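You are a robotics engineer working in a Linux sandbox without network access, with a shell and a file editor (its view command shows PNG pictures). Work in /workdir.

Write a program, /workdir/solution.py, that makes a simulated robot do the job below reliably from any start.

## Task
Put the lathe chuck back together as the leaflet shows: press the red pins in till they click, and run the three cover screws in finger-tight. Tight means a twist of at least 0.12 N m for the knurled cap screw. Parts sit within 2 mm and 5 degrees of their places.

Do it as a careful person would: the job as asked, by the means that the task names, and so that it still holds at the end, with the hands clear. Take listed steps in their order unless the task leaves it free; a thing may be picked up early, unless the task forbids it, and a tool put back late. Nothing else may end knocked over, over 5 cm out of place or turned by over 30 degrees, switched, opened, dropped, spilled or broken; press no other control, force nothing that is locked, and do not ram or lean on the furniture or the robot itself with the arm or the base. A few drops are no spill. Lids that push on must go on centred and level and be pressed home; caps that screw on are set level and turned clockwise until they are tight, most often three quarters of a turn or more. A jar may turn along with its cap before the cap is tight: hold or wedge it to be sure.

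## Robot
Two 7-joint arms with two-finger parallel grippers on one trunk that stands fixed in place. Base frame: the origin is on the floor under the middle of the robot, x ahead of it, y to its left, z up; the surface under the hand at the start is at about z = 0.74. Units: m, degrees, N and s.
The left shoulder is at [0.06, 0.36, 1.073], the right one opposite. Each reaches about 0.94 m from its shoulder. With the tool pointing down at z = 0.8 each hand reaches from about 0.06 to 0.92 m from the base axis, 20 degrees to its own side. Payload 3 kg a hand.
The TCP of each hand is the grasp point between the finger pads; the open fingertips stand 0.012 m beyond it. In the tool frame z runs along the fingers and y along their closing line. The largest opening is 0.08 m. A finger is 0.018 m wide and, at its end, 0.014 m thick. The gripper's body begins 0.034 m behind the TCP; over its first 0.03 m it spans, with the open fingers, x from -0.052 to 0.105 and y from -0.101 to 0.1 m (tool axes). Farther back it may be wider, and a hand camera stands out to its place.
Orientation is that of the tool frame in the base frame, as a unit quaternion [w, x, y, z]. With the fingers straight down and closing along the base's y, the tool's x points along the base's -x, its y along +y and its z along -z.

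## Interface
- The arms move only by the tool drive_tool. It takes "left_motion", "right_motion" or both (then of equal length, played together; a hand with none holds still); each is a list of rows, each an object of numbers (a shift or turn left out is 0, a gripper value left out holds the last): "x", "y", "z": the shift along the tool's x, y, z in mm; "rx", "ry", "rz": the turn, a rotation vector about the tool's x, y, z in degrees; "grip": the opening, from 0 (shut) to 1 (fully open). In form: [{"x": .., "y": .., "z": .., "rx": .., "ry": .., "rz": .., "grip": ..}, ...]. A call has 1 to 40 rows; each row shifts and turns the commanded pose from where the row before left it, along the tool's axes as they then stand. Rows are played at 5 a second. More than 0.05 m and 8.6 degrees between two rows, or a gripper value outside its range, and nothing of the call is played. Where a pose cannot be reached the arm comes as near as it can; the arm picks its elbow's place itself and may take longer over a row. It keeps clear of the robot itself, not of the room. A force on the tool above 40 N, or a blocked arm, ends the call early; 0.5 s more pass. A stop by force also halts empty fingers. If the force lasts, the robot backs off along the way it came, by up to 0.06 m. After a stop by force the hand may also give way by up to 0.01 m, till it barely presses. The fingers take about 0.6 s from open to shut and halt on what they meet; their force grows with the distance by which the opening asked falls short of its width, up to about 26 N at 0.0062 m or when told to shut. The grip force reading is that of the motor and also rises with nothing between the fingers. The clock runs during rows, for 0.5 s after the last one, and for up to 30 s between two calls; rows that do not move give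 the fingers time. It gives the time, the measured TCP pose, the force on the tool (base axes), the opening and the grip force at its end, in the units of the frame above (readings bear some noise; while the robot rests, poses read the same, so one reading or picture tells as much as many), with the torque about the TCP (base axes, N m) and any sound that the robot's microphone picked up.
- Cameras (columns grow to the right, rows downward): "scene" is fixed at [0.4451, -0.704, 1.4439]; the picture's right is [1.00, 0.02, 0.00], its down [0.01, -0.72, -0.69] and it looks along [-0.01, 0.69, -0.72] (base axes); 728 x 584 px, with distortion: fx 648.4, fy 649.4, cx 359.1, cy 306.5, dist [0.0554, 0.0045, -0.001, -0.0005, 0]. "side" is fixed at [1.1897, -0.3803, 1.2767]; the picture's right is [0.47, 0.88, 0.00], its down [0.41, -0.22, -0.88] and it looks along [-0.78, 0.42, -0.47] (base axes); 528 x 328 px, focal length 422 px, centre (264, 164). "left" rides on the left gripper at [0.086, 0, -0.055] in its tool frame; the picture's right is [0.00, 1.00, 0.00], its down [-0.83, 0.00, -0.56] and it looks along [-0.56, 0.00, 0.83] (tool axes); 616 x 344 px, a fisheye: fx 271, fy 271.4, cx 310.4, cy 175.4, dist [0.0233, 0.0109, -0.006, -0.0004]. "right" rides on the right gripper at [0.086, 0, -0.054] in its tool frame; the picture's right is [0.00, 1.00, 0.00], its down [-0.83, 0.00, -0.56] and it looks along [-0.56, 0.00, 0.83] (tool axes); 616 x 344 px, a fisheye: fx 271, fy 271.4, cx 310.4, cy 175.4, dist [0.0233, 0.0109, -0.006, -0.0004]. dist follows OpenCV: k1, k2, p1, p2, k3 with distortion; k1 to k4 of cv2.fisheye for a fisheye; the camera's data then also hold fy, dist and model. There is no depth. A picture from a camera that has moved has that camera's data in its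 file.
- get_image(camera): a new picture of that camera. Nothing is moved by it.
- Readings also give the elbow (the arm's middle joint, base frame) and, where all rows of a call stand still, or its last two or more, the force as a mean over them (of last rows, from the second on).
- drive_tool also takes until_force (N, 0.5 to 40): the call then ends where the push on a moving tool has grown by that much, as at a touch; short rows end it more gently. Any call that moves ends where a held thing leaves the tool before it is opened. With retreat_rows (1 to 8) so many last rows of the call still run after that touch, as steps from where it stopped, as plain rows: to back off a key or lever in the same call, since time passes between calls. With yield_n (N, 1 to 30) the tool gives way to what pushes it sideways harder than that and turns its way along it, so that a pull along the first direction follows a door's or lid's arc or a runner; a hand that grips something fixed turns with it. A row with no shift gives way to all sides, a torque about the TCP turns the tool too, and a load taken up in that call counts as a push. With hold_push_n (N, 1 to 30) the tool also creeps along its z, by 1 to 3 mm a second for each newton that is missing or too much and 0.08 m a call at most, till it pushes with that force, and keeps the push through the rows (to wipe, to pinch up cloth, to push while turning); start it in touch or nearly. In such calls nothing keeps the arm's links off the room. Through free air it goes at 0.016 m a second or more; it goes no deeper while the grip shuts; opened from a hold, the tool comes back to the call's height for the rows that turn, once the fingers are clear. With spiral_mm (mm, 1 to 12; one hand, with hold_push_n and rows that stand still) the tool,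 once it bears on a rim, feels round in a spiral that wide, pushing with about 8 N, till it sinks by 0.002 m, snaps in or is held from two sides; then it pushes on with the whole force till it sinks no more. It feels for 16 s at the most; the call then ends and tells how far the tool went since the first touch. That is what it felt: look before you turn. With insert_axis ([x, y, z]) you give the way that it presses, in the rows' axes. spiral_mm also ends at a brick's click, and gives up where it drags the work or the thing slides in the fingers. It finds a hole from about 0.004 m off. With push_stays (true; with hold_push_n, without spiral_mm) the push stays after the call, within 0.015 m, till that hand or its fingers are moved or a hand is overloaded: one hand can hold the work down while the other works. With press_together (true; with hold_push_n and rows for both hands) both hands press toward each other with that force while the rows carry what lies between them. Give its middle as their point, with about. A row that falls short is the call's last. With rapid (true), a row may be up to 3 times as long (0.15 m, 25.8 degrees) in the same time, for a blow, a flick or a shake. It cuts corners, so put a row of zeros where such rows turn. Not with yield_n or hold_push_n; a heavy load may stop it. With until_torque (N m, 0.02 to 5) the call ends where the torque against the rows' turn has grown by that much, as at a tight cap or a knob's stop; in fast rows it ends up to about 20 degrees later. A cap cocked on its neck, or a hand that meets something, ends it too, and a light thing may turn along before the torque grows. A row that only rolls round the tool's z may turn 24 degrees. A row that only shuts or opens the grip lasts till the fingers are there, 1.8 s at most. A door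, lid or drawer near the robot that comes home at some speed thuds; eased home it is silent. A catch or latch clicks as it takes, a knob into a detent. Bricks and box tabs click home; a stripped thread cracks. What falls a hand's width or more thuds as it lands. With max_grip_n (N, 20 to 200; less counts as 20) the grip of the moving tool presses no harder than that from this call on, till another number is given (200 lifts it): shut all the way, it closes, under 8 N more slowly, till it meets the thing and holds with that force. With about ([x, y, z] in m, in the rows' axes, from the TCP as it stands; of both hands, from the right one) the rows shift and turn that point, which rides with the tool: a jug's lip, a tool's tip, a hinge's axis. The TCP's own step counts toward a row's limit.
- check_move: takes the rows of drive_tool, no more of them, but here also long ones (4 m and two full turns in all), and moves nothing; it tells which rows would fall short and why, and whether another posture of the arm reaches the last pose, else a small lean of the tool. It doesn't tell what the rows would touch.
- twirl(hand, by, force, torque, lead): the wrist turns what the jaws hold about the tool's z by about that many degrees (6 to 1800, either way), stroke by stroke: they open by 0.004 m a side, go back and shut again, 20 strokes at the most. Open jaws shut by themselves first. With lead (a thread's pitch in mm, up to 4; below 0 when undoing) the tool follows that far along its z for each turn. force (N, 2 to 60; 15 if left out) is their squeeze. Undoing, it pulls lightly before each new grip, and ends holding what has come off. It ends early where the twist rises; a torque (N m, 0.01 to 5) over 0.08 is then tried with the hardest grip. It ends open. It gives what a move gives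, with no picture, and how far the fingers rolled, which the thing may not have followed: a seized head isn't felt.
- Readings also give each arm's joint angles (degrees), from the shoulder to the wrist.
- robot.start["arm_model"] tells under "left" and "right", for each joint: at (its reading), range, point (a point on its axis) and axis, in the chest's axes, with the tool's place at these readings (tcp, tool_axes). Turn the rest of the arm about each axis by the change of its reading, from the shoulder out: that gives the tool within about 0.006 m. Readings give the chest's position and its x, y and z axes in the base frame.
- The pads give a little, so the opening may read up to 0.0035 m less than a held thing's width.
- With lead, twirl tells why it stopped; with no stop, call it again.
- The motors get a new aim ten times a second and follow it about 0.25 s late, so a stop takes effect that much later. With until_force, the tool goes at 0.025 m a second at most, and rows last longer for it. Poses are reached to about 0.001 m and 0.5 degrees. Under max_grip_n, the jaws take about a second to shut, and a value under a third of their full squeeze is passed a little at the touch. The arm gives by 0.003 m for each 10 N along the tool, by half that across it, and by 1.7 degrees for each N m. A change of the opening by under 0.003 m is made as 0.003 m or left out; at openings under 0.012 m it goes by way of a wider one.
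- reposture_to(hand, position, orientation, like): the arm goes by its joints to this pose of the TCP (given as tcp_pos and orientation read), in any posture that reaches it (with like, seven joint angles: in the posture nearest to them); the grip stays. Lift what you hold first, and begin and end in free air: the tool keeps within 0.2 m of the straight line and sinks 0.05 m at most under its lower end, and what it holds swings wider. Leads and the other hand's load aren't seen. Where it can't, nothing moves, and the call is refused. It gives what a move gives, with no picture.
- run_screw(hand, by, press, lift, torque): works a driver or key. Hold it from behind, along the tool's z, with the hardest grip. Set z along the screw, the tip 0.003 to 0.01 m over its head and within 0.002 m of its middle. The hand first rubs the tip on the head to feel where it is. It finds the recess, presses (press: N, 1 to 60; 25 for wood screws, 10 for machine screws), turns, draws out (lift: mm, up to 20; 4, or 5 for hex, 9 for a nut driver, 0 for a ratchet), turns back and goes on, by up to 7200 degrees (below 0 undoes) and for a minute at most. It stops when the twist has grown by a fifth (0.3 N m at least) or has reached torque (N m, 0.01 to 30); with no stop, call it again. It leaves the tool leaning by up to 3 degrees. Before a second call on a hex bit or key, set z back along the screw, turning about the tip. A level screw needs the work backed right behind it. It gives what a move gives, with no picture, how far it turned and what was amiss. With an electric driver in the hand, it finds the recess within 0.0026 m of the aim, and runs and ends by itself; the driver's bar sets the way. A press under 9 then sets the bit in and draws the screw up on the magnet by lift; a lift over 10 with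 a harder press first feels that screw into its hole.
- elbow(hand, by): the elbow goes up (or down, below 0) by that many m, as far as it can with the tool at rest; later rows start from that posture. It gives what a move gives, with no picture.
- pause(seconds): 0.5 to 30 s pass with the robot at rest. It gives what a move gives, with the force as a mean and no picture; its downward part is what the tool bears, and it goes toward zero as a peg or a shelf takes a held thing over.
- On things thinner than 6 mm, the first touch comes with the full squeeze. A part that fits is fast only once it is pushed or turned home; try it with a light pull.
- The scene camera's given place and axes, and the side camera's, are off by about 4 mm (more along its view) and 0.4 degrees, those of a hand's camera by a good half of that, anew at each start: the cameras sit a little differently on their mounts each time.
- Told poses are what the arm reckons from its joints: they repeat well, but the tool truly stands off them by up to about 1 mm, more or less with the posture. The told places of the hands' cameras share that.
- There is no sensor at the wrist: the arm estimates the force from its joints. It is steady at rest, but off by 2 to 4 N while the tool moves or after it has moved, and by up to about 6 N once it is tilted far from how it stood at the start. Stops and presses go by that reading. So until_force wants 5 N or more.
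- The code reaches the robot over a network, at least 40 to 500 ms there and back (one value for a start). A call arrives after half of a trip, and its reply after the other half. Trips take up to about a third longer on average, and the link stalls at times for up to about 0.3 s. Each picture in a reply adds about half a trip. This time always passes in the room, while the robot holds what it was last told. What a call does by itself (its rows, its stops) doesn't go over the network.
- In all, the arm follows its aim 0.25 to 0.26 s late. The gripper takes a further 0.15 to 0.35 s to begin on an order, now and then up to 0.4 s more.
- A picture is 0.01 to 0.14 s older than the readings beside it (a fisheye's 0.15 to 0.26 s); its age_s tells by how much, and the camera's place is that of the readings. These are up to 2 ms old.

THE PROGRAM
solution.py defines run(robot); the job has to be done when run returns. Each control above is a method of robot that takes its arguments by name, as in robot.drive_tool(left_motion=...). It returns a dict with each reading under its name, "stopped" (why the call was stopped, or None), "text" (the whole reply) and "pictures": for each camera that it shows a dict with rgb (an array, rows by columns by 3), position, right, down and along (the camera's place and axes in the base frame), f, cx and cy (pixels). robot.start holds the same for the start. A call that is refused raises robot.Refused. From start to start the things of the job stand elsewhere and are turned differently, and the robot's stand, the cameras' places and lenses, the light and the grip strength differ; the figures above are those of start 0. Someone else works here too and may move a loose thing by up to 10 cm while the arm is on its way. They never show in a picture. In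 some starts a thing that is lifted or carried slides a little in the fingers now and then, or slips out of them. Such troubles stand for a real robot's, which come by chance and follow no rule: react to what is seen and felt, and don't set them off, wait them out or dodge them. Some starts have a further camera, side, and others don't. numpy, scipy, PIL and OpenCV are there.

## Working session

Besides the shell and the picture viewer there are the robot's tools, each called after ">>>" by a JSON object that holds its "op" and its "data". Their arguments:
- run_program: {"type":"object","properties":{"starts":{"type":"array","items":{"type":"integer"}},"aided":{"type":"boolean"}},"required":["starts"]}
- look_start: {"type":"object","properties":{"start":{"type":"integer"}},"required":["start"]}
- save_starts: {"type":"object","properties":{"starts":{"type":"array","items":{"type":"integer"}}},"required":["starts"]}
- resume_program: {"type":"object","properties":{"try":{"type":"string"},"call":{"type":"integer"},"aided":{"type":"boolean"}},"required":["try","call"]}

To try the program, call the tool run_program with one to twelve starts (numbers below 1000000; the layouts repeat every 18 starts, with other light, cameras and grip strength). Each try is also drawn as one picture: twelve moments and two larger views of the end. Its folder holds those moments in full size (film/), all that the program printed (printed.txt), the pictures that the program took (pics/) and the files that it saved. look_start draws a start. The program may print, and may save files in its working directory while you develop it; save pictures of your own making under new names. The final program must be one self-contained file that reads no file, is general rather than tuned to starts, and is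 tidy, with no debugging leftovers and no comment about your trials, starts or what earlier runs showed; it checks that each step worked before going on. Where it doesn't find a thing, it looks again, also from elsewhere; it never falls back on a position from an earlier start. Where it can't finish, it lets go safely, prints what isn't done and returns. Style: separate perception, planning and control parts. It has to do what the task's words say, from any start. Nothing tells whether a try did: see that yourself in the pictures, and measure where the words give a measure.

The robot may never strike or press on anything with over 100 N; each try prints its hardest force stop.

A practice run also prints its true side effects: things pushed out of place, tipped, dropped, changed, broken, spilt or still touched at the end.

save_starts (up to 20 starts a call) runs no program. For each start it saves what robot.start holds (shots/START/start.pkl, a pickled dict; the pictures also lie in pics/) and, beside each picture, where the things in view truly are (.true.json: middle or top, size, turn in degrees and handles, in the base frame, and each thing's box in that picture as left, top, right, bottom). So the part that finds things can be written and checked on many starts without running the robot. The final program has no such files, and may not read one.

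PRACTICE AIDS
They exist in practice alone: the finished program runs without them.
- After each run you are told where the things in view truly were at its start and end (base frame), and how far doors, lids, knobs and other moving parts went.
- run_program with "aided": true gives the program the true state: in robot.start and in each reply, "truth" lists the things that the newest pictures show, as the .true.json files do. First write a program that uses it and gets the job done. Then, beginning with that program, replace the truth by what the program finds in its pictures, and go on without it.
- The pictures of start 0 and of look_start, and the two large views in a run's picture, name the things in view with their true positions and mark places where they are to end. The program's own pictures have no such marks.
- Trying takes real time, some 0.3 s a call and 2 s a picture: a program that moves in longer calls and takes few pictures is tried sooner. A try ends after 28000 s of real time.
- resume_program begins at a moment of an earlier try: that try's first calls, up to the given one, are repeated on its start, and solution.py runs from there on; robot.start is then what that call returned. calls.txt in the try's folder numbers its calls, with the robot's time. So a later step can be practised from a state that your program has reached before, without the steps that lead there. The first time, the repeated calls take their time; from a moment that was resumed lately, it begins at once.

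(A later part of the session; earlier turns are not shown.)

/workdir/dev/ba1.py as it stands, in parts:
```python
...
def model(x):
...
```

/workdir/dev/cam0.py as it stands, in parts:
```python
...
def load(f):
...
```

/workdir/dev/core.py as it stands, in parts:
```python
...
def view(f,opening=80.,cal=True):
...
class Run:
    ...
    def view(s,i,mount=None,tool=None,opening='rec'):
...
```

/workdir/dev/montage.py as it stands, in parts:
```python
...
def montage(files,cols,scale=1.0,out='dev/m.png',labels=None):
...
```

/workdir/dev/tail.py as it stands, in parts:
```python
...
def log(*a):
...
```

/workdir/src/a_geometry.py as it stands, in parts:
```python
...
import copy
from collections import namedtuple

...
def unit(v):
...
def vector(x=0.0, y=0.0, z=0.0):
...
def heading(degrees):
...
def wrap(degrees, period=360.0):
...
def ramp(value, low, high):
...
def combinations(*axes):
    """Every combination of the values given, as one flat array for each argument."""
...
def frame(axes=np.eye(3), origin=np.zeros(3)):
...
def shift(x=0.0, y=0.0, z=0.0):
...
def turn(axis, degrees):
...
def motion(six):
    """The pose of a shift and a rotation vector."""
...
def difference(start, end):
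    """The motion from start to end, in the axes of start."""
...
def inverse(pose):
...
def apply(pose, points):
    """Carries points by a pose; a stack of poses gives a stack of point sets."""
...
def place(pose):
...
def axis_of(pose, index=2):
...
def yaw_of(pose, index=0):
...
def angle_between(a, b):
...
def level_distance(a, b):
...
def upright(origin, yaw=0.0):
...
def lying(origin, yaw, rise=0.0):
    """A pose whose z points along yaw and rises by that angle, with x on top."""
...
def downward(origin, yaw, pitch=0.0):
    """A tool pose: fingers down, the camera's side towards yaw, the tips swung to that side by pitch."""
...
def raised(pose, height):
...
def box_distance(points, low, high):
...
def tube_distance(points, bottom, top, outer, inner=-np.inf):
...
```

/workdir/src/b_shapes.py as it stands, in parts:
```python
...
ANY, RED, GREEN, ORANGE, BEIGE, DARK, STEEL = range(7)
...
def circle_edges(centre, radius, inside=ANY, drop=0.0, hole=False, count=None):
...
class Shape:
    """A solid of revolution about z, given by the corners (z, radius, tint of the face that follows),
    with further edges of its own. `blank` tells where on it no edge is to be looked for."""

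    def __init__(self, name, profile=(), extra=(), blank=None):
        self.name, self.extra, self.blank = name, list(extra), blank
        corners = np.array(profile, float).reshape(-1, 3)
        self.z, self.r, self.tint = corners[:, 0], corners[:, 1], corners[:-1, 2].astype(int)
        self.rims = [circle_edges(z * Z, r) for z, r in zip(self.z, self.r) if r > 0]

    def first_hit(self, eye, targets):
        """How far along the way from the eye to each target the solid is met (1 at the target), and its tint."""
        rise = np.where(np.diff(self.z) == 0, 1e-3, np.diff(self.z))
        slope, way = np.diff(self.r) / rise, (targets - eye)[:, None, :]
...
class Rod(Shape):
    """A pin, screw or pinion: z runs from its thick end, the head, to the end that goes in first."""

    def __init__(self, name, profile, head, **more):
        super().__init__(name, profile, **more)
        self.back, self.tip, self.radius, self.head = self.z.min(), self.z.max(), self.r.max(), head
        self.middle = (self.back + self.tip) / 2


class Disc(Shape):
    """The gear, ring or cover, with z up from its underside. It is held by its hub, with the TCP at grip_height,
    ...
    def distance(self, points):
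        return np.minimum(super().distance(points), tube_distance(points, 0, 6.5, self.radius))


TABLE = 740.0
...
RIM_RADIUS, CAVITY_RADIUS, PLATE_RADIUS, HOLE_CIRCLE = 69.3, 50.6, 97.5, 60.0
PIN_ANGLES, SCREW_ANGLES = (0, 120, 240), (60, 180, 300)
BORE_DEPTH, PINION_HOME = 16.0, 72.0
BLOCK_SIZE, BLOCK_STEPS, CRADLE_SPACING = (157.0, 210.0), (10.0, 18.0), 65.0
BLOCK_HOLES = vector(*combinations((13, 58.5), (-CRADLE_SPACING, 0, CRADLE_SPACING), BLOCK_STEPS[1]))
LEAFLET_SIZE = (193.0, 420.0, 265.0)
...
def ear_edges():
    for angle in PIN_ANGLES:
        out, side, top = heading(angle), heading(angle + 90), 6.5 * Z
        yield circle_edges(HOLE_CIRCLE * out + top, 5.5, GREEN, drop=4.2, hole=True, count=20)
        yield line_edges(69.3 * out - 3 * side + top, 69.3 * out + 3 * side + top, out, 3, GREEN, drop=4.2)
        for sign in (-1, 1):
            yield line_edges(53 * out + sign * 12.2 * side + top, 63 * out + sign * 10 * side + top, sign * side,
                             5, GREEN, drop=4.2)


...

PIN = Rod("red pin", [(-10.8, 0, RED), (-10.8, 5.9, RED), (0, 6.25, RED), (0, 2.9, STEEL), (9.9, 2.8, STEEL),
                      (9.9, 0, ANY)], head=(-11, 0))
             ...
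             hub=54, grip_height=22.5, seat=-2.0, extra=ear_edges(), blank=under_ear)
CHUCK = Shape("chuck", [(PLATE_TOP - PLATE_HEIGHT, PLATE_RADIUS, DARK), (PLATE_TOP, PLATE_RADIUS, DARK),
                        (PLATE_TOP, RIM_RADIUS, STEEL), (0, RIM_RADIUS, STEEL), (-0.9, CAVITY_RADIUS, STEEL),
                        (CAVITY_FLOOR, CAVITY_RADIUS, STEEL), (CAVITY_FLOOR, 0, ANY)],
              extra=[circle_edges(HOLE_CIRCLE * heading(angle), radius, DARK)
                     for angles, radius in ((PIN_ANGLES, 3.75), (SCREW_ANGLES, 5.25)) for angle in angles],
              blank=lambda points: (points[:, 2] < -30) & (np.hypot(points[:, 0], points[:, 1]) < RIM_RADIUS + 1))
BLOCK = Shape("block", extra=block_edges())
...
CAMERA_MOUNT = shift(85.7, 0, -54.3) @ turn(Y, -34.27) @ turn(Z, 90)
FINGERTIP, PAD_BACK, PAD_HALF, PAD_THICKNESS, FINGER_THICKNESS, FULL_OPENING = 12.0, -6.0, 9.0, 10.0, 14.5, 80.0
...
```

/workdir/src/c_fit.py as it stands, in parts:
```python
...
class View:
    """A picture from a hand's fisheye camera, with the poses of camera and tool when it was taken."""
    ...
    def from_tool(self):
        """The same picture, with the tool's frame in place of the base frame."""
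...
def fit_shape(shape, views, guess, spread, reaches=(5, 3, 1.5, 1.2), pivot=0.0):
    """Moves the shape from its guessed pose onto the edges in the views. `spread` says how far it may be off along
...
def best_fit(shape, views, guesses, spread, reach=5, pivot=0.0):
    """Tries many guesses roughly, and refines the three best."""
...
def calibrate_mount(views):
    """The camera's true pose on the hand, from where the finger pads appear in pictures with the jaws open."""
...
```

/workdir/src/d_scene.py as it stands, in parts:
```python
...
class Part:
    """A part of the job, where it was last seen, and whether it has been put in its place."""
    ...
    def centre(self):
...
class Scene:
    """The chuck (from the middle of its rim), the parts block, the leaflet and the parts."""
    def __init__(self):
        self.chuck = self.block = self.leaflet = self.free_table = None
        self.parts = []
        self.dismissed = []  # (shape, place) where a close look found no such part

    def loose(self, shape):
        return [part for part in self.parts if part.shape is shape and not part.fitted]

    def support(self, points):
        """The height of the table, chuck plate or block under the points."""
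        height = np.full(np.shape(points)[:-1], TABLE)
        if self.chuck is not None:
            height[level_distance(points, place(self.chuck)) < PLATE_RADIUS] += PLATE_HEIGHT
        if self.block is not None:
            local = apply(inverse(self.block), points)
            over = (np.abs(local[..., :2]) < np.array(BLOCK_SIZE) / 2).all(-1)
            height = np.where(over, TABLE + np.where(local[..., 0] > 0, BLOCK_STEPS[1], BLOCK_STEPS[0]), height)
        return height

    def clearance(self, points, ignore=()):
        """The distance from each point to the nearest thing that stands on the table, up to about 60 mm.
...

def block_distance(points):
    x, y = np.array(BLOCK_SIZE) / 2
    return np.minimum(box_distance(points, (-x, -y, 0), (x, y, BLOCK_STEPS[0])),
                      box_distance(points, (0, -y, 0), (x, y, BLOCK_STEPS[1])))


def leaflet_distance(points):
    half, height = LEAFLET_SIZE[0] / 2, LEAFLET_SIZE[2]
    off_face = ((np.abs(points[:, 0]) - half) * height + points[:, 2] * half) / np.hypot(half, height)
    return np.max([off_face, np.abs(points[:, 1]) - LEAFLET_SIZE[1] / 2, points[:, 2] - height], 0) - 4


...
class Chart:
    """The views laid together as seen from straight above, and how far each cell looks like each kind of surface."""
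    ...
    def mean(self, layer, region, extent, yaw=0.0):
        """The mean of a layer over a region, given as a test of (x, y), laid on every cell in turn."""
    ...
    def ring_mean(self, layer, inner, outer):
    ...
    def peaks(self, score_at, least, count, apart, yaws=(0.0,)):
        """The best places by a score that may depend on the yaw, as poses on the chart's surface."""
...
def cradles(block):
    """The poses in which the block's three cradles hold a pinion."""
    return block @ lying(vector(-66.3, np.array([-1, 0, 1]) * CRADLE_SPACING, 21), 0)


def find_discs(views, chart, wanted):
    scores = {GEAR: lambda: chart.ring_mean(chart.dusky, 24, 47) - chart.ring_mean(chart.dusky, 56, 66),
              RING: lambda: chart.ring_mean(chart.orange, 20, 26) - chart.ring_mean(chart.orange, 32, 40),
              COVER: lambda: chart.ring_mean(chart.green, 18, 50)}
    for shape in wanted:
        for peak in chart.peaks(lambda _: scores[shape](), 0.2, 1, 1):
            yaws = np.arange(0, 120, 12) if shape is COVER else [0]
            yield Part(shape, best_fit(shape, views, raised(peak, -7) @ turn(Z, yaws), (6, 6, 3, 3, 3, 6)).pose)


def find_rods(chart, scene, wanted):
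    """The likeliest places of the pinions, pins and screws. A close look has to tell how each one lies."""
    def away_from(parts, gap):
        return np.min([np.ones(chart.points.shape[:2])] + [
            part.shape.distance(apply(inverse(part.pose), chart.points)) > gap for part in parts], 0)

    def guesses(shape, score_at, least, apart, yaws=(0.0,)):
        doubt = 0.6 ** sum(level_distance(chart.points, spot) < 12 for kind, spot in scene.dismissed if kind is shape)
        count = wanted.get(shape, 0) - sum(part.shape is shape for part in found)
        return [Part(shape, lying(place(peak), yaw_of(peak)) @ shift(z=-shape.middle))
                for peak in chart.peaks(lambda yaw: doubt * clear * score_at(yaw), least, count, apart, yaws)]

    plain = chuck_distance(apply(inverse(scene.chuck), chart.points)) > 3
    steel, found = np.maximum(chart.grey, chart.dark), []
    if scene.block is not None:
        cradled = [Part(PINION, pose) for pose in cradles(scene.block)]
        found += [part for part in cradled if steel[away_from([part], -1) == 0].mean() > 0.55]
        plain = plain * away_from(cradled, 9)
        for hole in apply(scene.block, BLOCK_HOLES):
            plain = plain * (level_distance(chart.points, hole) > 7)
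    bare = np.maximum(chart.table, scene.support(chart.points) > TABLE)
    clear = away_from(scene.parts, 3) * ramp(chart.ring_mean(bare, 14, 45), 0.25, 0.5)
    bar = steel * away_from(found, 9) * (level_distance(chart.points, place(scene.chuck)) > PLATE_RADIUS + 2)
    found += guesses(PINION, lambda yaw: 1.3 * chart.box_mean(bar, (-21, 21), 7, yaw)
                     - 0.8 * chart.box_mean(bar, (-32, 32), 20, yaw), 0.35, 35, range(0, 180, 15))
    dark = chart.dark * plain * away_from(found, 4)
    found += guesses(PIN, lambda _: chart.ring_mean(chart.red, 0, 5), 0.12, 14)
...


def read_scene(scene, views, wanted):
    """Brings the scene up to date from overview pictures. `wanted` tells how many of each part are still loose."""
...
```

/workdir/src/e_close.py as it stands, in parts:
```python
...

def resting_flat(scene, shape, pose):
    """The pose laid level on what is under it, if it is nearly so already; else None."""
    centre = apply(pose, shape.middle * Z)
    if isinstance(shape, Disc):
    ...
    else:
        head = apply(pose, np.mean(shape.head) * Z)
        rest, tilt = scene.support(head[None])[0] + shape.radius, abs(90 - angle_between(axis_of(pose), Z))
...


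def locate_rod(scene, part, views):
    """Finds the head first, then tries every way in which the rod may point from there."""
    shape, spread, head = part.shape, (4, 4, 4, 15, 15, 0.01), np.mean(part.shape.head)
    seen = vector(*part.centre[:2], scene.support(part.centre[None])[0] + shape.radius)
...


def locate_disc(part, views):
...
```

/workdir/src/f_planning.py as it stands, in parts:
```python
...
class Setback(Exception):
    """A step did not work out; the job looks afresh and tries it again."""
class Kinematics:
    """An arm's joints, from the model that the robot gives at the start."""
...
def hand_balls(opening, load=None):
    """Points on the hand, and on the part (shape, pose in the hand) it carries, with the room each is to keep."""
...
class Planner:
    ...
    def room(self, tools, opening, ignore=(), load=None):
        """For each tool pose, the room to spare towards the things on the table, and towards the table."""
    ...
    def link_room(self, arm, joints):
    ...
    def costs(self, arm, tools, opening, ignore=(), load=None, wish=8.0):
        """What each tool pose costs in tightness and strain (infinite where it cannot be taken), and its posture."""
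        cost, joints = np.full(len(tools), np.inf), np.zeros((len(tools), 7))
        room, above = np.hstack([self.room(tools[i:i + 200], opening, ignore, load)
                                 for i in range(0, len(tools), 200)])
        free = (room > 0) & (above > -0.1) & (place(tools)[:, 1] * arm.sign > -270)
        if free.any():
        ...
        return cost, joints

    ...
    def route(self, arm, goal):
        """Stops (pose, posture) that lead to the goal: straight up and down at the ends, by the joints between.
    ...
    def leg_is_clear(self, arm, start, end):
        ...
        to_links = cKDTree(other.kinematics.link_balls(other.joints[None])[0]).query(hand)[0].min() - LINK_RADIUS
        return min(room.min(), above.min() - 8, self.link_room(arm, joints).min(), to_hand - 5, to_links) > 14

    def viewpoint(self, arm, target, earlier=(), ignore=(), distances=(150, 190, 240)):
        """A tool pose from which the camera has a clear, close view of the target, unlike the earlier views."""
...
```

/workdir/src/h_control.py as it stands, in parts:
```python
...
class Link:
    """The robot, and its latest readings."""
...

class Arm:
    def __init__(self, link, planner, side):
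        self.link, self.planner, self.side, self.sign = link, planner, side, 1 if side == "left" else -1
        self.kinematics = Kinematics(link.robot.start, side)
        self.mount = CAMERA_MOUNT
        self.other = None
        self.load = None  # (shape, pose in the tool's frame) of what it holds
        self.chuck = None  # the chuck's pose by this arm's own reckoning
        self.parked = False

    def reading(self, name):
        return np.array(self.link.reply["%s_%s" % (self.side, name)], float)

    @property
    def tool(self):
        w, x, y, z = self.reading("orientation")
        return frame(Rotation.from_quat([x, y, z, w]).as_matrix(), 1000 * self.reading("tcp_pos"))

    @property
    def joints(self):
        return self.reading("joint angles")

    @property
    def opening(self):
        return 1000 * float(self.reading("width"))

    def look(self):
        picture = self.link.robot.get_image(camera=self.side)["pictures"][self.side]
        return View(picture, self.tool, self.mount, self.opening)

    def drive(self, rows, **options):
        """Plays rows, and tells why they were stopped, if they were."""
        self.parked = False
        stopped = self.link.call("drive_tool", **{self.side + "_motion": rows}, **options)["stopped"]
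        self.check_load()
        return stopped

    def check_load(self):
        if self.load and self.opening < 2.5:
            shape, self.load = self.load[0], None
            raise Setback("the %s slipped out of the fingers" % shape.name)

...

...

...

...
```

View /workdir/dev/m1.png

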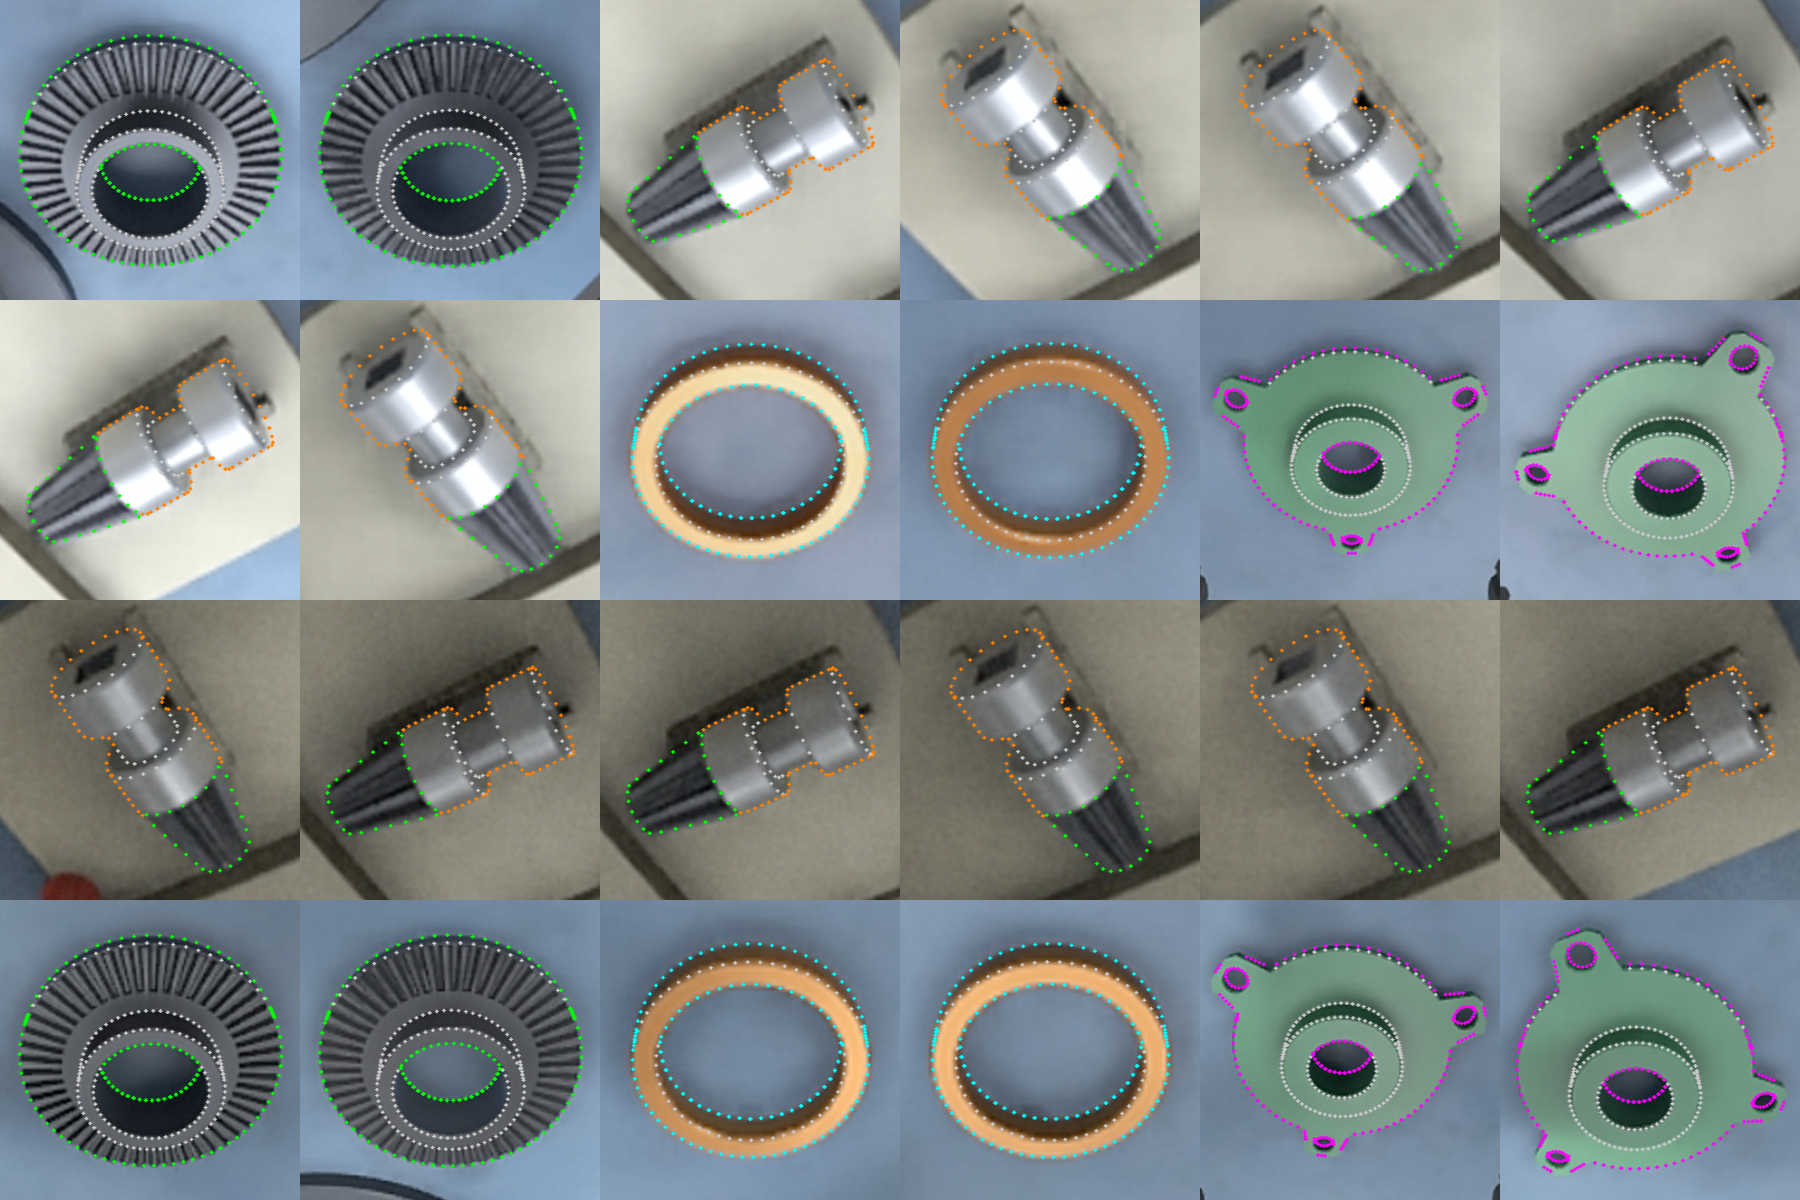

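```bash
cd /workdir && python - <<'E'
p='src/b_shapes.py'; s=open(p).read()
a=s.index("PIN = Rod("); b=s.index("CHUCK = Shape(")
s=s[:a]+'''PIN = Rod("red pin", [(-10.7, 0, RED), (-10.7, 5.8, RED), (0, 6.15, RED), (0, 2.85, STEEL), (9.8, 2.85, STEEL),
                      (9.8, 0, ANY)], head=(-11, 0))
SCREW = Rod("screw", [(-9.9, 0, DARK), (-9.9, 7.95, DARK), (0, 8.1, DARK), (0, 4.65, DARK), (12.8, 4.0, DARK),
                      (12.8, 0, ANY)], head=(-10, 0), extra=[circle_edges(-9.9 * Z, 4.2, DARK, count=12)])
PINION = Rod("pinion", [(0.3, 0, STEEL), (0.3, 8.8, STEEL), (9, 8.8, STEEL), (9, 4.7, STEEL), (18, 4.7, STEEL),
                        (18, 8.9, STEEL), (27, 8.95, DARK), (46.3, 5.45, DARK), (46.3, 0, ANY)], head=(0, 27))
GEAR = Disc("scroll gear", [(1, 20.1, DARK), (1.7, 49.65, DARK), (8.8, 49.25, DARK), (10.9, 25.85, DARK),
                            (23.9, 25.6, DARK), (23.7, 20.4, DARK), (1, 20.1, ANY)],
            hub=52, grip_height=27, seat=-36.0)
RING = Disc("thrust ring", [(0.5, 20.45, ORANGE), (0.7, 25.8, ORANGE), (8.3, 25.6, ORANGE), (8.2, 20.45, ORANGE),
                            (0.5, 20.45, ANY)], hub=52, grip_height=13.5, seat=-12.0)
COVER = Disc("cover", [(1.4, 14.65, GREEN), (3.6, 52.2, GREEN), (7.9, 51.4, GREEN), (8.3, 26.9, GREEN),
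                       (19.6, 26.85, GREEN), (19.7, 15.15, GREEN), (1.4, 14.65, ANY)],
             hub=54, grip_height=23, seat=-2.5, extra=ear_edges(), blank=under_ear)
'''+s[b:]
s=s.replace("heading(angle + 90), 6.5 * Z","heading(angle + 90), 7.7 * Z").replace("tube_distance(points, 0, 6.5, self.radius)","tube_distance(points, 0, 8, self.radius)")
open(p,'w').write(s)
E
grep FIT runs/015_start9/log.txt | head -9 | cut -c1-130; cat > dev/t9.py <<'E'
from core import *
R=Run(sys.argv[1]); ids=[int(a) for a in sys.argv[2:]] or range(4); V=[R.view(i) for i in ids]
sc=Scene(); read_scene(sc,V,{GEAR:1,RING:1,COVER:1,PINION:3,PIN:3,SCREW:3}); print([(p.shape.name[-4:],p.centre[:2].round()) for p in sc.parts])
ch=Chart(V,sc,sc.support(Chart.GRID)+7)
im=np.dstack([ch.table*.6+ch.grey*.3+ch.beige*.3,ch.green+ch.orange*.6+ch.grey*.3+ch.beige*.7+ch.dark,ch.red+ch.orange+ch.grey*.3+ch.beige*.7])
montage([v.file for v in V]+[(np.clip(im,0,1)*255).astype(np.uint8)[::-1,::-1].copy()],3,1,'dev/m1.png')
E
python dev/t9.py 015_start9
```

```text
   9.2 FIT0 pads pics [5, 7] at [ 88.53  -1.17 -55.5 ] axis [-0.56  0.    0.83] score 0.79  
  19.0 FIT1 pads pics [10, 12] at [ 87.09  -0.98 -55.56] axis [-0.56  0.    0.83] score 0.71  
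  19.0 FIT2 leaflet pics [5, 7, 10, 12] at [783.81 199.75 740.88] axis [ 0. -0.  1.] score 0.46  
  19.0 FIT3 chuck pics [5, 7, 10, 12] at [517.46  99.11 809.46] axis [0. 0. 1.] score 0.51  
  19.0 FIT4 chuck pics [5, 7, 10, 12] at [517.45  99.11 809.48] axis [0. 0. 1.] score 0.51  
  19.0 FIT5 block pics [5, 7, 10, 12] at [ 461.73 -160.57  740.37] axis [0. 0. 1.] score 0.58  
  19.0 FIT6 scroll gear pics [5, 7, 10, 12] at [502.73 283.28 740.73] axis [ 0.02 -0.01  1.  ] score 0.45  
  19.0 FIT7 cover pics [5, 7, 10, 12] at [517.52 472.43 737.47] axis [ 0. -0.  1.] score 0.4  
  29.0 FIT8 chuck pics [15] at [518.39 100.25 809.33] axis [0. 0. 1.] score 0.43 moved [ 0.52 -1.38 -0.15  0.   -0.   -0.11]
[('gear', array([504., 284.])), ('over', array([519., 473.])), ('nion', array([ 408., -214.])), ('nion', array([ 422., -151.])), ('nion', array([436., -87.])), (' pin', array([635., 132.])), (' pin', array([402.,  38.])), (' pin', array([ 798., -158.])), ('crew', array([ 738., -158.])), ('crew', array([398., -32.])), ('crew', array([478., -45.]))]
```

View /workdir/dev/m1.png

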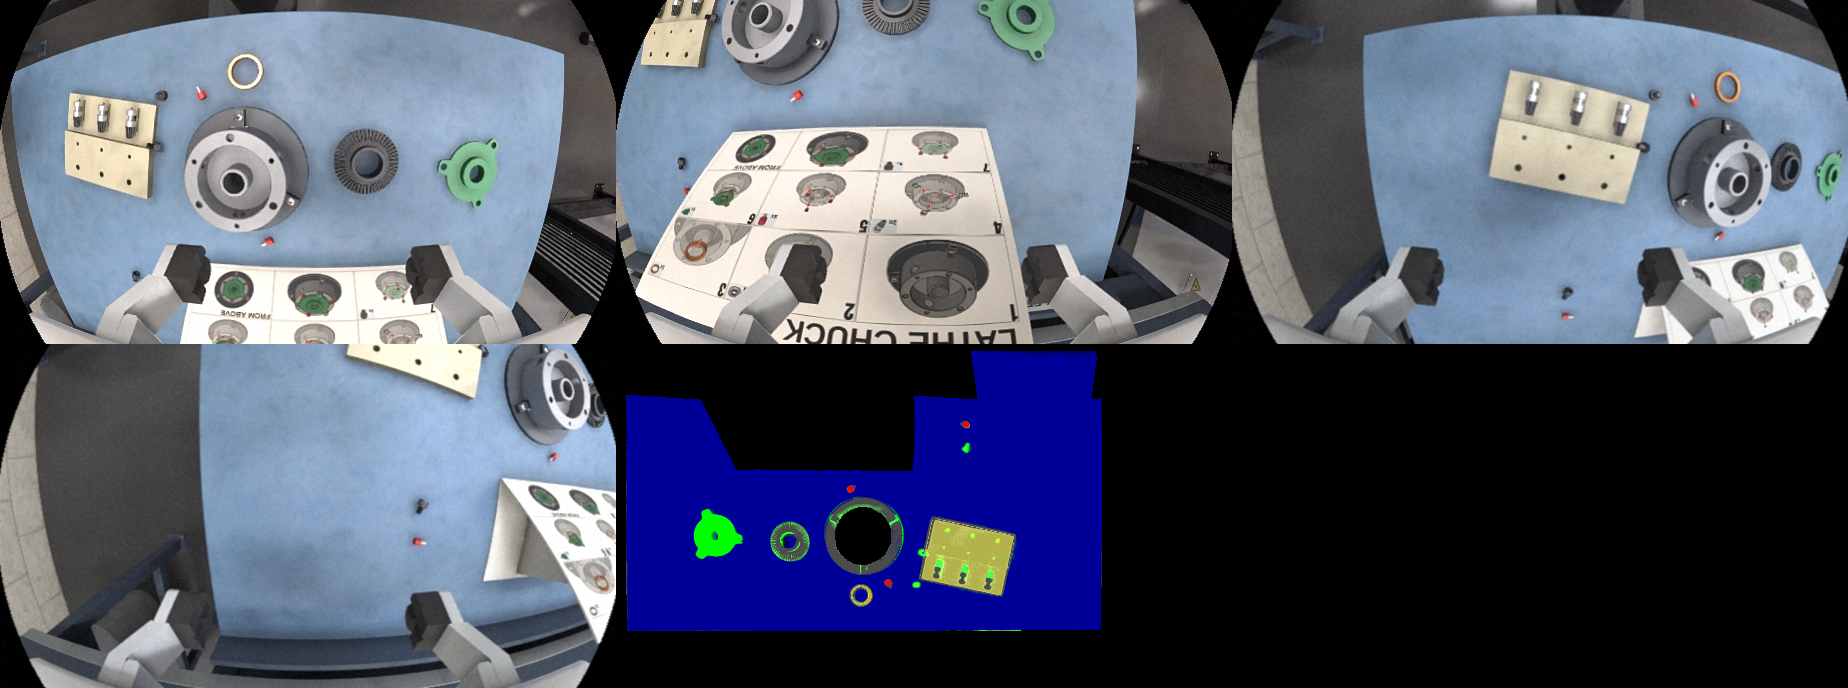

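```bash
cd /workdir && python - <<'E'
p='src/d_scene.py'; s=open(p).read()
old=s[s.index("def find_discs("):s.index("def find_rods(")]
new='''def find_discs(views, chart, wanted):
    def band(layer, inner, outer):
        return chart.ring_mean(layer, inner, outer) - chart.ring_mean(layer, outer + 7, outer + 16)

    shining = np.maximum(chart.orange, chart.beige)
    scores = {GEAR: lambda: band(np.maximum(chart.dusky, 0.6 * chart.grey), 24, 47),
              RING: lambda: np.maximum(band(chart.orange, 20, 26), band(shining, 20, 26) - chart.ring_mean(shining, 0, 14)),
              COVER: lambda: chart.ring_mean(chart.green, 18, 50)}
    for shape in wanted:
        yaws = np.arange(0, 120, 12) if shape is COVER else [0]
        guesses = [raised(peak, -7) @ turn(Z, yaw)
                   for peak in chart.peaks(lambda _: scores[shape](), 0.2, 3, 60) for yaw in yaws]
        fit = best_fit(shape, views, guesses, (6, 6, 3, 3, 3, 6)) if guesses else None
        if fit and fit.score > shape.least_score:
            yield Part(shape, fit.pose)


'''
s=s.replace(old,new)
old=s[s.index("def block_distance("):s.index("def leaflet_distance(")]
new='''def block_distance(points):
    x, y = np.array(BLOCK_SIZE) / 2
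    rails = [box_distance(points, (-69, side - 11, 0), (-38, side + 11, RAIL_HEIGHT)) for side in CRADLE_PLACES]
    return np.min(rails + [box_distance(points, (-x, -y, 0), (x, y, BLOCK_STEPS[0])),
                           box_distance(points, (0, -y, 0), (x, y, BLOCK_STEPS[1]))], 0)


'''
s=s.replace(old,new).replace("np.array([-1, 0, 1]) * CRADLE_SPACING, 21)","CRADLE_PLACES, CRADLE_HEIGHT)")
s=s.replace('''        self.dismissed = []  # (shape, place) where a close look found no such part
''','''        self.dismissed = []  # (shape, place) where a close look found no such part
        self.troubles = []  # places where fetching a part went wrong
''')
s=s.replace('''    def support(self, points):''','''    def easiest(self, shape):
        """The loose part of this kind that has given the least trouble and lies nearest to the chuck."""
        return min(self.loose(shape), default=None, key=lambda part: (
            sum(level_distance(part.centre, spot) < 20 for spot in self.troubles),
            level_distance(part.centre, place(self.chuck))))

    def support(self, points):''')
open(p,'w').write(s)

p='src/b_shapes.py'; s=open(p).read()
s=s.replace('''BLOCK_SIZE, BLOCK_STEPS, CRADLE_SPACING = (157.0, 210.0), (10.0, 18.0), 65.0
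BLOCK_HOLES = vector(*combinations((13, 58.5), (-CRADLE_SPACING, 0, CRADLE_SPACING), BLOCK_STEPS[1]))''','''BLOCK_SIZE, BLOCK_STEPS = (157.0, 210.0), (10.0, 18.0)
CRADLE_PLACES, CRADLE_HEIGHT, RAIL_HEIGHT = (-65, 0, 65), 21.0, 16.3
BLOCK_HOLES = vector(*combinations((13, 58.5), CRADLE_PLACES, BLOCK_STEPS[1]))''')
s=s.replace('''    with further edges of its own. `blank` tells where on it no edge is to be looked for."""

    def __init__(self, name, profile=(), extra=(), blank=None):
        self.name, self.extra, self.blank = name, list(extra), blank''','''    with further edges of its own. `blank` tells where on it no edge is to be looked for, and `least_score` how well
    it has to fit a picture to be believed."""

    def __init__(self, name, profile=(), extra=(), blank=None, least_score=0.22):
        self.name, self.extra, self.blank, self.least_score = name, list(extra), blank, least_score''')
s=s.replace('''    def __init__(self, name, profile, head, **more):
        super().__init__(name, profile, **more)
        self.back, self.tip, self.radius, self.head = self.z.min(), self.z.max(), self.r.max(), head
''','''    def __init__(self, name, profile, head, shank=None, **more):
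        super().__init__(name, profile, **more)
        self.back, self.tip, self.radius = self.z.min(), self.z.max(), self.r.max()
        self.head, self.shank = head, shank
''').replace('''    """A pin, screw or pinion: z runs from its thick end, the head, to the end that goes in first."""''','''    """A pin, screw or pinion: z runs from its thick end to the end that goes in first.
    `head` is the z of the thick part's middle, `shank` the width of the thin part."""''')
s=s.replace("head=(-11, 0))","head=-5.4, shank=6)").replace("head=(-10, 0),","head=-5, shank=8,").replace("head=(0, 27))","head=13.5,\n             least_score=0.14)")
s=s.replace("BORE_DEPTH, PINION_HOME = 16.0, 72.0","BORE_DEPTH, PINION_HOME, EAR_TOP = 16.0, 72.0, 5.0")
open(p,'w').write(s)

p='src/e_close.py'; s=open(p).read()
s=s.replace("np.mean(shape.head)","shape.head").replace("np.mean(part.shape.head)","part.shape.head")
old=s[s.index("def resting_flat("):s.index("def locate_rod(")]
new='''def settled(scene, shape, pose):
    """A fitted pose, laid level if it is nearly so, and not sunk into what is under it."""
    if isinstance(shape, Disc):
        rest = scene.support(place(pose)[None])[0]
        flat = angle_between(axis_of(pose), Z) < 2.5
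        return upright(vector(*pose[:2, 3], max(pose[2, 3], rest)), yaw_of(pose)) if flat else pose
    head, rise = apply(pose, shape.head * Z), 90 - angle_between(axis_of(pose), Z)
    rest = scene.support(head[None])[0] + shape.radius
    if scene.block is not None and level_distance(apply(cradles(scene.block), shape.head * Z), head).min() < 6:
        rest = TABLE + CRADLE_HEIGHT
    if abs(rise) < 9 and head[2] < rest + 3:
        head[2], rise = np.clip(head[2], rest, rest + 0.8), 0
    return lying(head, yaw_of(pose, 2), rise) @ shift(z=-shape.head)


'''
s=s.replace(old,new)
s+='''

def locate(scene, part, views):
    """Brings a part's pose, and the block's if that is in view, up to date; tells whether the part is there."""
    if scene.block is not None and level_distance(part.centre, place(scene.block)) < BLOCK_SIZE[1]:
        fit = fit_shape(BLOCK, views, scene.block, (3, 3, 0.01, 0.01, 0.01, 1.5))
        if fit.score > BLOCK.least_score:
            scene.block = fit.pose
    fit = locate_disc(part, views) if isinstance(part.shape, Disc) else locate_rod(scene, part, views)
    if fit.score > part.shape.least_score:
        part.pose = settled(scene, part.shape, fit.pose)
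    return fit.score > part.shape.least_score


def still_there(part, view):
    fit = fit_shape(part.shape, [view], part.pose, (1.5, 1.5, 1.5, 1.5, 1.5, 1.5), (4, 2, 1.2), part.shape.middle)
    moved = np.linalg.norm(apply(fit.pose, part.shape.middle * Z) - part.centre)
    return fit.score > 0.75 * part.shape.least_score and moved < 2.5


def locate_chuck(guess, views, turns):
    return best_fit(CHUCK, views, guess @ turn(Z, turns), (3, 3, 3, 0.01, 0.01, 2), reach=4)


def locate_near(shape, view, guess):
    """The pose of a part that is held in a hand, where it was taken or has slid to."""
    pivot = shape.head if isinstance(shape, Rod) else shape.grip_height - 8
    spread = (0.8, 0.8, 0.8, 2.5, 2.5, 2.5 if shape is COVER else 0.01)
    return fit_shape(shape, [view], guess, spread, (5, 3, 2, 1.5, 1.2), pivot)
'''
open(p,'w').write(s)
E
cat > src/g_grasps.py <<'E'
# ======================================================================================================
# Planning: how parts are taken, passed on and put in their places
# ======================================================================================================

HOVER, HEAD_GRIP, PINION_GRIP = 45.0, 14.0, 6.0

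# Tool poses that close on a part `width` wide from `opening`, and what each costs for its awkwardness.
Grips = namedtuple("Grips", "tools width opening cost")
Grasp = namedtuple("Grasp", "arm tool width opening direct")


class Seat:
    """A place in the chuck, at an angle round it, and the part that has been set into it."""

    def __init__(self, shape, angle=0):
        self.shape, self.angle, self.part, self.done = shape, angle, None, False

    def pose(self, chuck, short=0.0):
        """The part's pose when it is home, or short of that by so much."""
        if isinstance(self.shape, Disc):
            return chuck @ upright((self.shape.seat + short) * Z, self.angle)
        if self.shape is PINION:
            home = lying(PINION_HOME * heading(self.angle) - BORE_DEPTH * Z, self.angle + 180)
        else:
            home = lying(HOLE_CIRCLE * heading(self.angle) + (self.shape is SCREW) * EAR_TOP * Z, self.angle, -90)
        return chuck @ home @ shift(z=-short)

    @property
    def entry(self):
        """How far short of home the part is lined up with its place."""
        if isinstance(self.shape, Disc):
            return 14 - self.shape.seat
        return self.shape.tip + (RIM_RADIUS - PINION_HOME + 6 if self.shape is PINION else 6)

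    @property
    def let_go(self):
        """How far short of home the fingers let go of it."""
        return {PINION: 14.0, PIN: 5.0, SCREW: 6.7}.get(self.shape, 0.0)

    @property
    def release_opening(self):
        return (self.shape.hub if isinstance(self.shape, Disc) else 2 * self.shape.radius) + 7

    @property
    def rolls(self):
        """The turns about its own axis with which the part may go in."""
        return {COVER: PIN_ANGLES, PINION: (0,)}.get(self.shape, tuple(range(0, 360, 30)))


def pinch(point, yaw, pitch):
    """Tool poses whose fingertips reach down to the point and no lower, however they lean."""
    corner = 5 * np.abs(np.sin(np.radians(pitch)))
    return downward(point + vector(z=corner), yaw, pitch) @ shift(x=4 * np.sign(pitch), z=-FINGERTIP)


def direct_grips(part):
    """A disc by its hub, a pinion by its outer collar, a pin or screw by its shank with the head left free."""
    shape = part.shape
    if isinstance(shape, Disc):
        yaw, pitch = combinations(np.arange(0, 360, 15), (0, 15, 30, -15))
        return [Grips(part.pose @ pinch((shape.grip_height - FINGERTIP) * Z, yaw, pitch), shape.hub, shape.hub + 20,
                      np.abs(pitch) / 8 + (shape is COVER) * np.abs(wrap(yaw, 120)) / 30)]
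    astride = frame(np.stack([Z, Y, -X], 1))
    if shape is PINION:
        return [Grips(part.pose @ shift(8.6, 0, PINION_GRIP) @ astride @ turn(Z, (0, 180)), 18, 30, np.zeros(2))]
    if abs(90 - angle_between(axis_of(part.pose), Z)) > 5:
        return []
    tool = part.pose @ shift(FINGERTIP + 1.2 - shape.radius, 0, PAD_HALF + 2) @ astride
    return [Grips(tool[None], shape.shank, shape.shank + spare, np.array([cost])) for spare, cost in ((12, 0), (6, 1))]


def rough_grips(part):
    """Grips that can only move a rod to where it lies better: across its head, or from end to end."""
    shape, rise = part.shape, abs(90 - angle_between(axis_of(part.pose), Z))
    if isinstance(shape, Disc):
        return []
    ways = [(shape.head, 2 * shape.radius, range(0, 360, 30) if rise > 70 else (0, 180, 12, -12, 168, 192), 0)]
    if rise < 25 and shape is not PINION:
        ways.append((shape.middle, shape.tip - shape.back, (90, 270), 1.5))
    grips = []
    for along, width, yaws, cost in ways:
        yaw, pitch, depth, ahead = combinations(yaws, (-22, -10, 0, 15, 30, 45), (6.5, 5, 3.3), (-5, 0, 5))
        bearing = yaw_of(part.pose, 2) + yaw
        tools = pinch(apply(part.pose, along * Z) - vector(z=depth) + ahead[:, None] * heading(bearing), bearing, pitch)
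        usable = np.abs(apply(inverse(tools), apply(part.pose, along * Z))[:, 0]) < 6.5
        awkward = cost + np.abs(pitch) / 25 - depth / 3 + np.abs(ahead) / 6 + (rise <= 70) * np.abs(wrap(yaw, 90)) / 5
        grips += [Grips(tools[usable], width, width + spare, awkward[usable] + 8 / spare) for spare in (10, 5)]
    return grips


def lowering(load, opening):
    """The tool's pitch, and its height over the table, at which its load rests best there; and how ill it rests."""
    shape, held = load
    pitch = np.arange(-45, 46)
    tools, (points, keep) = downward(np.zeros(3), 0, pitch), hand_balls(opening, load)
    needed = keep - apply(tools, points)[..., 2]
    height, drop = needed.max(1), needed.max(1) - needed[:, keep == 0].max(1)
    lean = angle_between(axis_of(tools @ held), Z)
    cost = drop + (lean if isinstance(shape, Disc) else np.abs(lean - 89.5)) / 8 + np.abs(pitch) / 60
    return pitch[cost.argmin()], height[cost.argmin()], cost.min()


def approach_costs(planner, arm, tools, opening, ignore=(), height=HOVER):
    """The cost of each tool pose, if it can also be reached straight down from that height."""
    cost = planner.costs(arm, tools, opening, ignore, wish=4)[0]
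    for share in (0.35, 1):
        kept = np.flatnonzero(np.isfinite(cost))
        cost[kept] += 0.1 * planner.costs(arm, raised(tools[kept], share * height), opening, ignore)[0]
    return cost


def placing_costs(planner, arm, seat, helds):
    """The cost of putting in a part held in each of these ways, for each roll with which it may go in."""
    def tools(short):
        return (seat.pose(planner.scene.chuck, short) @ turn(Z, seat.rolls) @ inverse(helds)[:, None]).reshape(-1, 4, 4)

    cost = planner.costs(arm, tools(seat.let_go), seat.release_opening, wish=1)[0]
    cost += approach_costs(planner, arm, tools(seat.entry), seat.release_opening)
    return cost.reshape(len(helds), -1) / 2


def plan_grasp(planner, arms, part, seat):
    """The best grasp from which the part can go on to its seat, or failing that, one that can move it."""
    for direct, families in ((True, direct_grips(part)), (False, rough_grips(part))):
        options = []
        for rank, arm in enumerate(arms):
            for grips in families:
                cost = grips.cost + approach_costs(planner, arm, grips.tools, grips.opening, [part]) + 0.7 * rank
                best = [i for i in np.argsort(cost)[:12 if direct else 60] if np.isfinite(cost[i])]
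                helds = inverse(grips.tools[best]) @ part.pose
                if not direct:
                    cost[best] += [lowering((part.shape, held), grips.opening)[2] for held in helds]
                elif best and part.shape not in (PIN, SCREW):
                    cost[best] += placing_costs(planner, arm, seat, helds).min(1)
                options += [(cost[i], Grasp(arm, grips.tools[i], grips.width, grips.opening, direct))
                            for i in best if np.isfinite(cost[i])]
        if options:
            return min(options, key=lambda option: option[0])[1]
    raise Setback("no hand can get at the %s" % part.shape.name)


def plan_set_down(planner, arm):
    """A tool pose that lays the load on a free piece of the table, where it is easy to take again."""
    shape, held = arm.load
    pitch, height, _ = lowering(arm.load, arm.opening + 8)
    spots, chosen_spots = planner.scene.free_table, []
    remoteness = (level_distance(spots, place(arm.tool)) + 2 * level_distance(spots, vector(520, 230 * arm.sign))
                  + 1e3 * (planner.scene.clearance(spots + 8 * Z) < min(shape.radius + 40, 58)))
    while len(chosen_spots) < 8 and len(spots):
        chosen_spots.append(spots[remoteness.argmin()])
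        remoteness = remoteness + 1e4 * (level_distance(spots, chosen_spots[-1]) < 50)
    rank, yaw = combinations(range(len(chosen_spots)), range(0, 360, 30))
    tools = downward(np.reshape(chosen_spots, (-1, 3))[rank] + (height + 0.2) * Z, yaw, pitch)
    cost = approach_costs(planner, arm, tools, arm.opening + 8) + rank / 3
    if isinstance(shape, Rod):
        cost += np.abs(wrap(yaw_of(tools @ held, 2) - 180)) / 40
    if not np.isfinite(cost).any():
        raise Setback("there is no free place to lay the %s down" % shape.name)
    return tools[cost.argmin()]


def plan_meeting(planner, holder, towards):
    """The pose in which one hand offers the head of its pin or screw, and the pose, in that part's frame,
    in which the other hand takes it with its fingers crossed to the first one's."""
    scene, taker = planner.scene, holder.other
    x, y, z, yaw, flip = combinations(np.arange(380, 660, 45), np.arange(-230, 231, 45), (850, 890, 950), (-20, 0, 20),
                                      (90, 270))
    spots = vector(x, y, z)
    cost = (level_distance(spots, towards) + level_distance(spots, place(holder.tool)) / 3 + 2 * (z - 850)) / 150
    cost += 6 * ramp(level_distance(spots, place(scene.chuck)), 150, 80) + (scene.support(spots) > TABLE) + np.abs(yaw) / 40
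    offers, takes = downward(spots, 90 * holder.sign + yaw, -45), shift(z=-HEAD_GRIP) @ turn(Z, flip)
    for batch in np.array_split(np.argsort(cost), 8):
        taking = offers[batch] @ holder.load[1] @ takes[batch]
        total = cost[batch] + planner.costs(holder, offers[batch], 25, wish=35)[0]
        total += (planner.costs(taker, taking, 25, wish=35)[0] + planner.costs(taker, taking @ shift(z=-70), 25)[0]) / 2
        if np.isfinite(total).any():
            return offers[batch[total.argmin()]], takes[batch[total.argmin()]]
    raise Setback("the hands find no place to meet")


def plan_stroke(planner, arm, seat):
    """The yaw at which the hand begins each clockwise stroke on a screw, and how far the stroke goes."""
    yaws = -np.arange(0, 360, 12)
    tools = downward(place(seat.pose(planner.scene.chuck)) + (HEAD_GRIP + 2) * Z, yaws)
    cost, joints = planner.costs(arm, tools, seat.release_opening)
    low, high = arm.kinematics.limits[6]
    ease = np.where(np.isfinite(cost), np.minimum(joints[:, 6] - low, high - joints[:, 6]) - 30, -1)
    for length in range(240, 47, -24):
        least = np.min([np.roll(ease, -step) for step in range(length // 12 + 1)], 0)
        if least.max() > 0:
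            return yaws[least.argmax()], length
    raise Setback("there is no room to turn the screw")
E
python - <<'E'
p='/workdir/src/f_planning.py'; s=open(p).read()
s=s.replace('''        room, above = np.hstack([self.room(tools[i:i + 200], opening, ignore, load)
                                 for i in range(0, len(tools), 200)])
''','''        room, above = np.hstack([np.zeros((2, 0))] + [self.room(tools[i:i + 200], opening, ignore, load)
                                                      for i in range(0, len(tools), 200)])
''')
s=s.replace('''        return min(room.min(), above.min() - 8, self.link_room(arm, joints).min(), to_hand - 5, to_links) > 14''','''        return min(room.min(), above.min() - 26, self.link_room(arm, joints).min(), to_hand - 5, to_links) > 14''')
open(p,'w').write(s)

p='/workdir/src/h_control.py'; s=open(p).read()
s=s[:s.index("class Arm:")]+'''class Arm:
    def __init__(self, link, planner, side, kinematics):
        self.link, self.planner, self.side, self.kinematics = link, planner, side, kinematics
        self.sign, self.other, self.parked = 1 if side == "left" else -1, None, False
        self.mount, self.mount_score = CAMERA_MOUNT, 0.0
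        self.chuck = None  # the chuck's pose by this arm's own reckoning
        self.load = None  # (shape, pose in the tool's frame) of what it holds
        self.way_out = []  # poses through which it can leave the tight place it is in

    def reading(self, name):
        return np.array(self.link.reply["%s_%s" % (self.side, name)], float)

    @property
    def tool(self):
        w, x, y, z = self.reading("orientation")
        return frame(Rotation.from_quat([x, y, z, w]).as_matrix(), 1000 * self.reading("tcp_pos"))

    @property
    def joints(self):
        return self.reading("joint angles")

    @property
    def opening(self):
        return 1000 * float(self.reading("width"))

    def look(self):
        picture = self.link.robot.get_image(camera=self.side)["pictures"][self.side]
        return View(picture, self.tool, self.mount, self.opening)

    def call(self, tool, **arguments):
        """Runs one of the robot's moves, and tells why it was stopped, if it was."""
        self.parked = False
        stopped = self.link.call(tool, **arguments)["stopped"]
        if self.load and self.opening < 2.5:
            shape, self.load = self.load[0], None
            raise Setback("the %s slipped out of the fingers" % shape.name)
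        return stopped

    def drive(self, rows, **options):
        return self.call("drive_tool", **{self.side + "_motion": rows}, **options)

    def grip(self, opening):
        if opening == 0 or abs(opening - self.opening) > 1.5:
            self.drive([{"grip": float(np.clip(opening / FULL_OPENING, 0, 1))}])

    def close_on(self, width):
        """Shuts the fingers, and tells whether they hold something of this width."""
        self.grip(0)
        return -3.2 < self.opening - width < 1

    def release(self, opening):
        self.load = None
        self.grip(opening)

    def rows_through(self, poses):
        steps = [difference(a, b) for a, b in zip([self.tool] + list(poses), poses)]
        return [dict(zip(("x", "y", "z", "rx", "ry", "rz"), map(float, step))) for step in steps]

    def rows_to(self, goal, step):
        change = difference(self.tool, goal)
        count = int(np.clip(np.ceil(max(np.linalg.norm(change[:3]) / step, np.linalg.norm(change[3:]) / 8)), 1, 39))
        return self.rows_through(self.tool @ motion(change * np.linspace(0, 1, count + 1)[1:, None])) + [{}]

    def move(self, goal, step=25.0):
        """A straight move through free air."""
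        stopped = self.drive(self.rows_to(goal, step))
        if stopped:
            raise Setback("a move of the %s hand was stopped: %s" % (self.side, stopped))

    def settle(self, goal, within=0.35):
        """Moves to a goal nearby and works off what error is left."""
        for gain in (1, 0.8, 0.8, 0.8):
            error = difference(self.tool, goal)
            if np.linalg.norm(error[:3]) < within and np.linalg.norm(error[3:]) < 0.4:
                break
            self.move(self.tool @ motion(gain * error), 15)

    def feel(self, goal, force, step=3.0):
        """Moves towards the goal until it meets this force; tells how far short of the goal it ended."""
        way, short = unit(place(goal) - place(self.tool)), np.inf
        for _ in range(4):
            stopped = self.drive(self.rows_to(goal, step), until_force=force)
            before, short = short, float((place(goal) - place(self.tool)) @ way)
            if not stopped or short < 1 or before - short < 0.8:
                break
        return short

    def search(self, way, force, width):
        """Presses along a direction of the base frame and feels round in a spiral for the hole."""
        self.drive([{}] * 4, hold_push_n=force, spiral_mm=width, insert_axis=list(map(float, way @ self.tool[:3, :3])))

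    def lift(self, height):
        self.move(raised(self.tool, height), 15)

    def withdraw(self):
        while self.way_out:
            self.move(self.way_out.pop(0), 15)

    def travel(self, goal):
        for pose, joints in self.planner.route(self, goal):
            if joints is not None:
                x, y, z, w = map(float, Rotation.from_matrix(pose[:3, :3]).as_quat())
                stopped = self.call("reposture_to", hand=self.side, position=list(map(float, place(pose) / 1000)),
                                    orientation=[w, x, y, z], like=list(map(float, joints)))
                if stopped:
                    raise Setback("a move of the %s hand was stopped: %s" % (self.side, stopped))
            elif np.abs(difference(self.tool, pose)).max() > 3:
                self.move(pose)

    def park(self):
        if not self.parked:
            self.travel(downward(vector(400, 470 * self.sign, 1050), 180))
            self.parked = True

    def take_turn(self):
        self.other.park()

    def close_views(self, target, distances, ignore=()):
        """Two pictures of a place from different sides."""
        self.take_turn()
        self.grip(FULL_OPENING)
        views = []
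        for _ in range(2):
            self.travel(self.planner.viewpoint(self, target, views, distances, ignore))
            views.append(self.look())
        return views


'''
open(p,'w').write(s)
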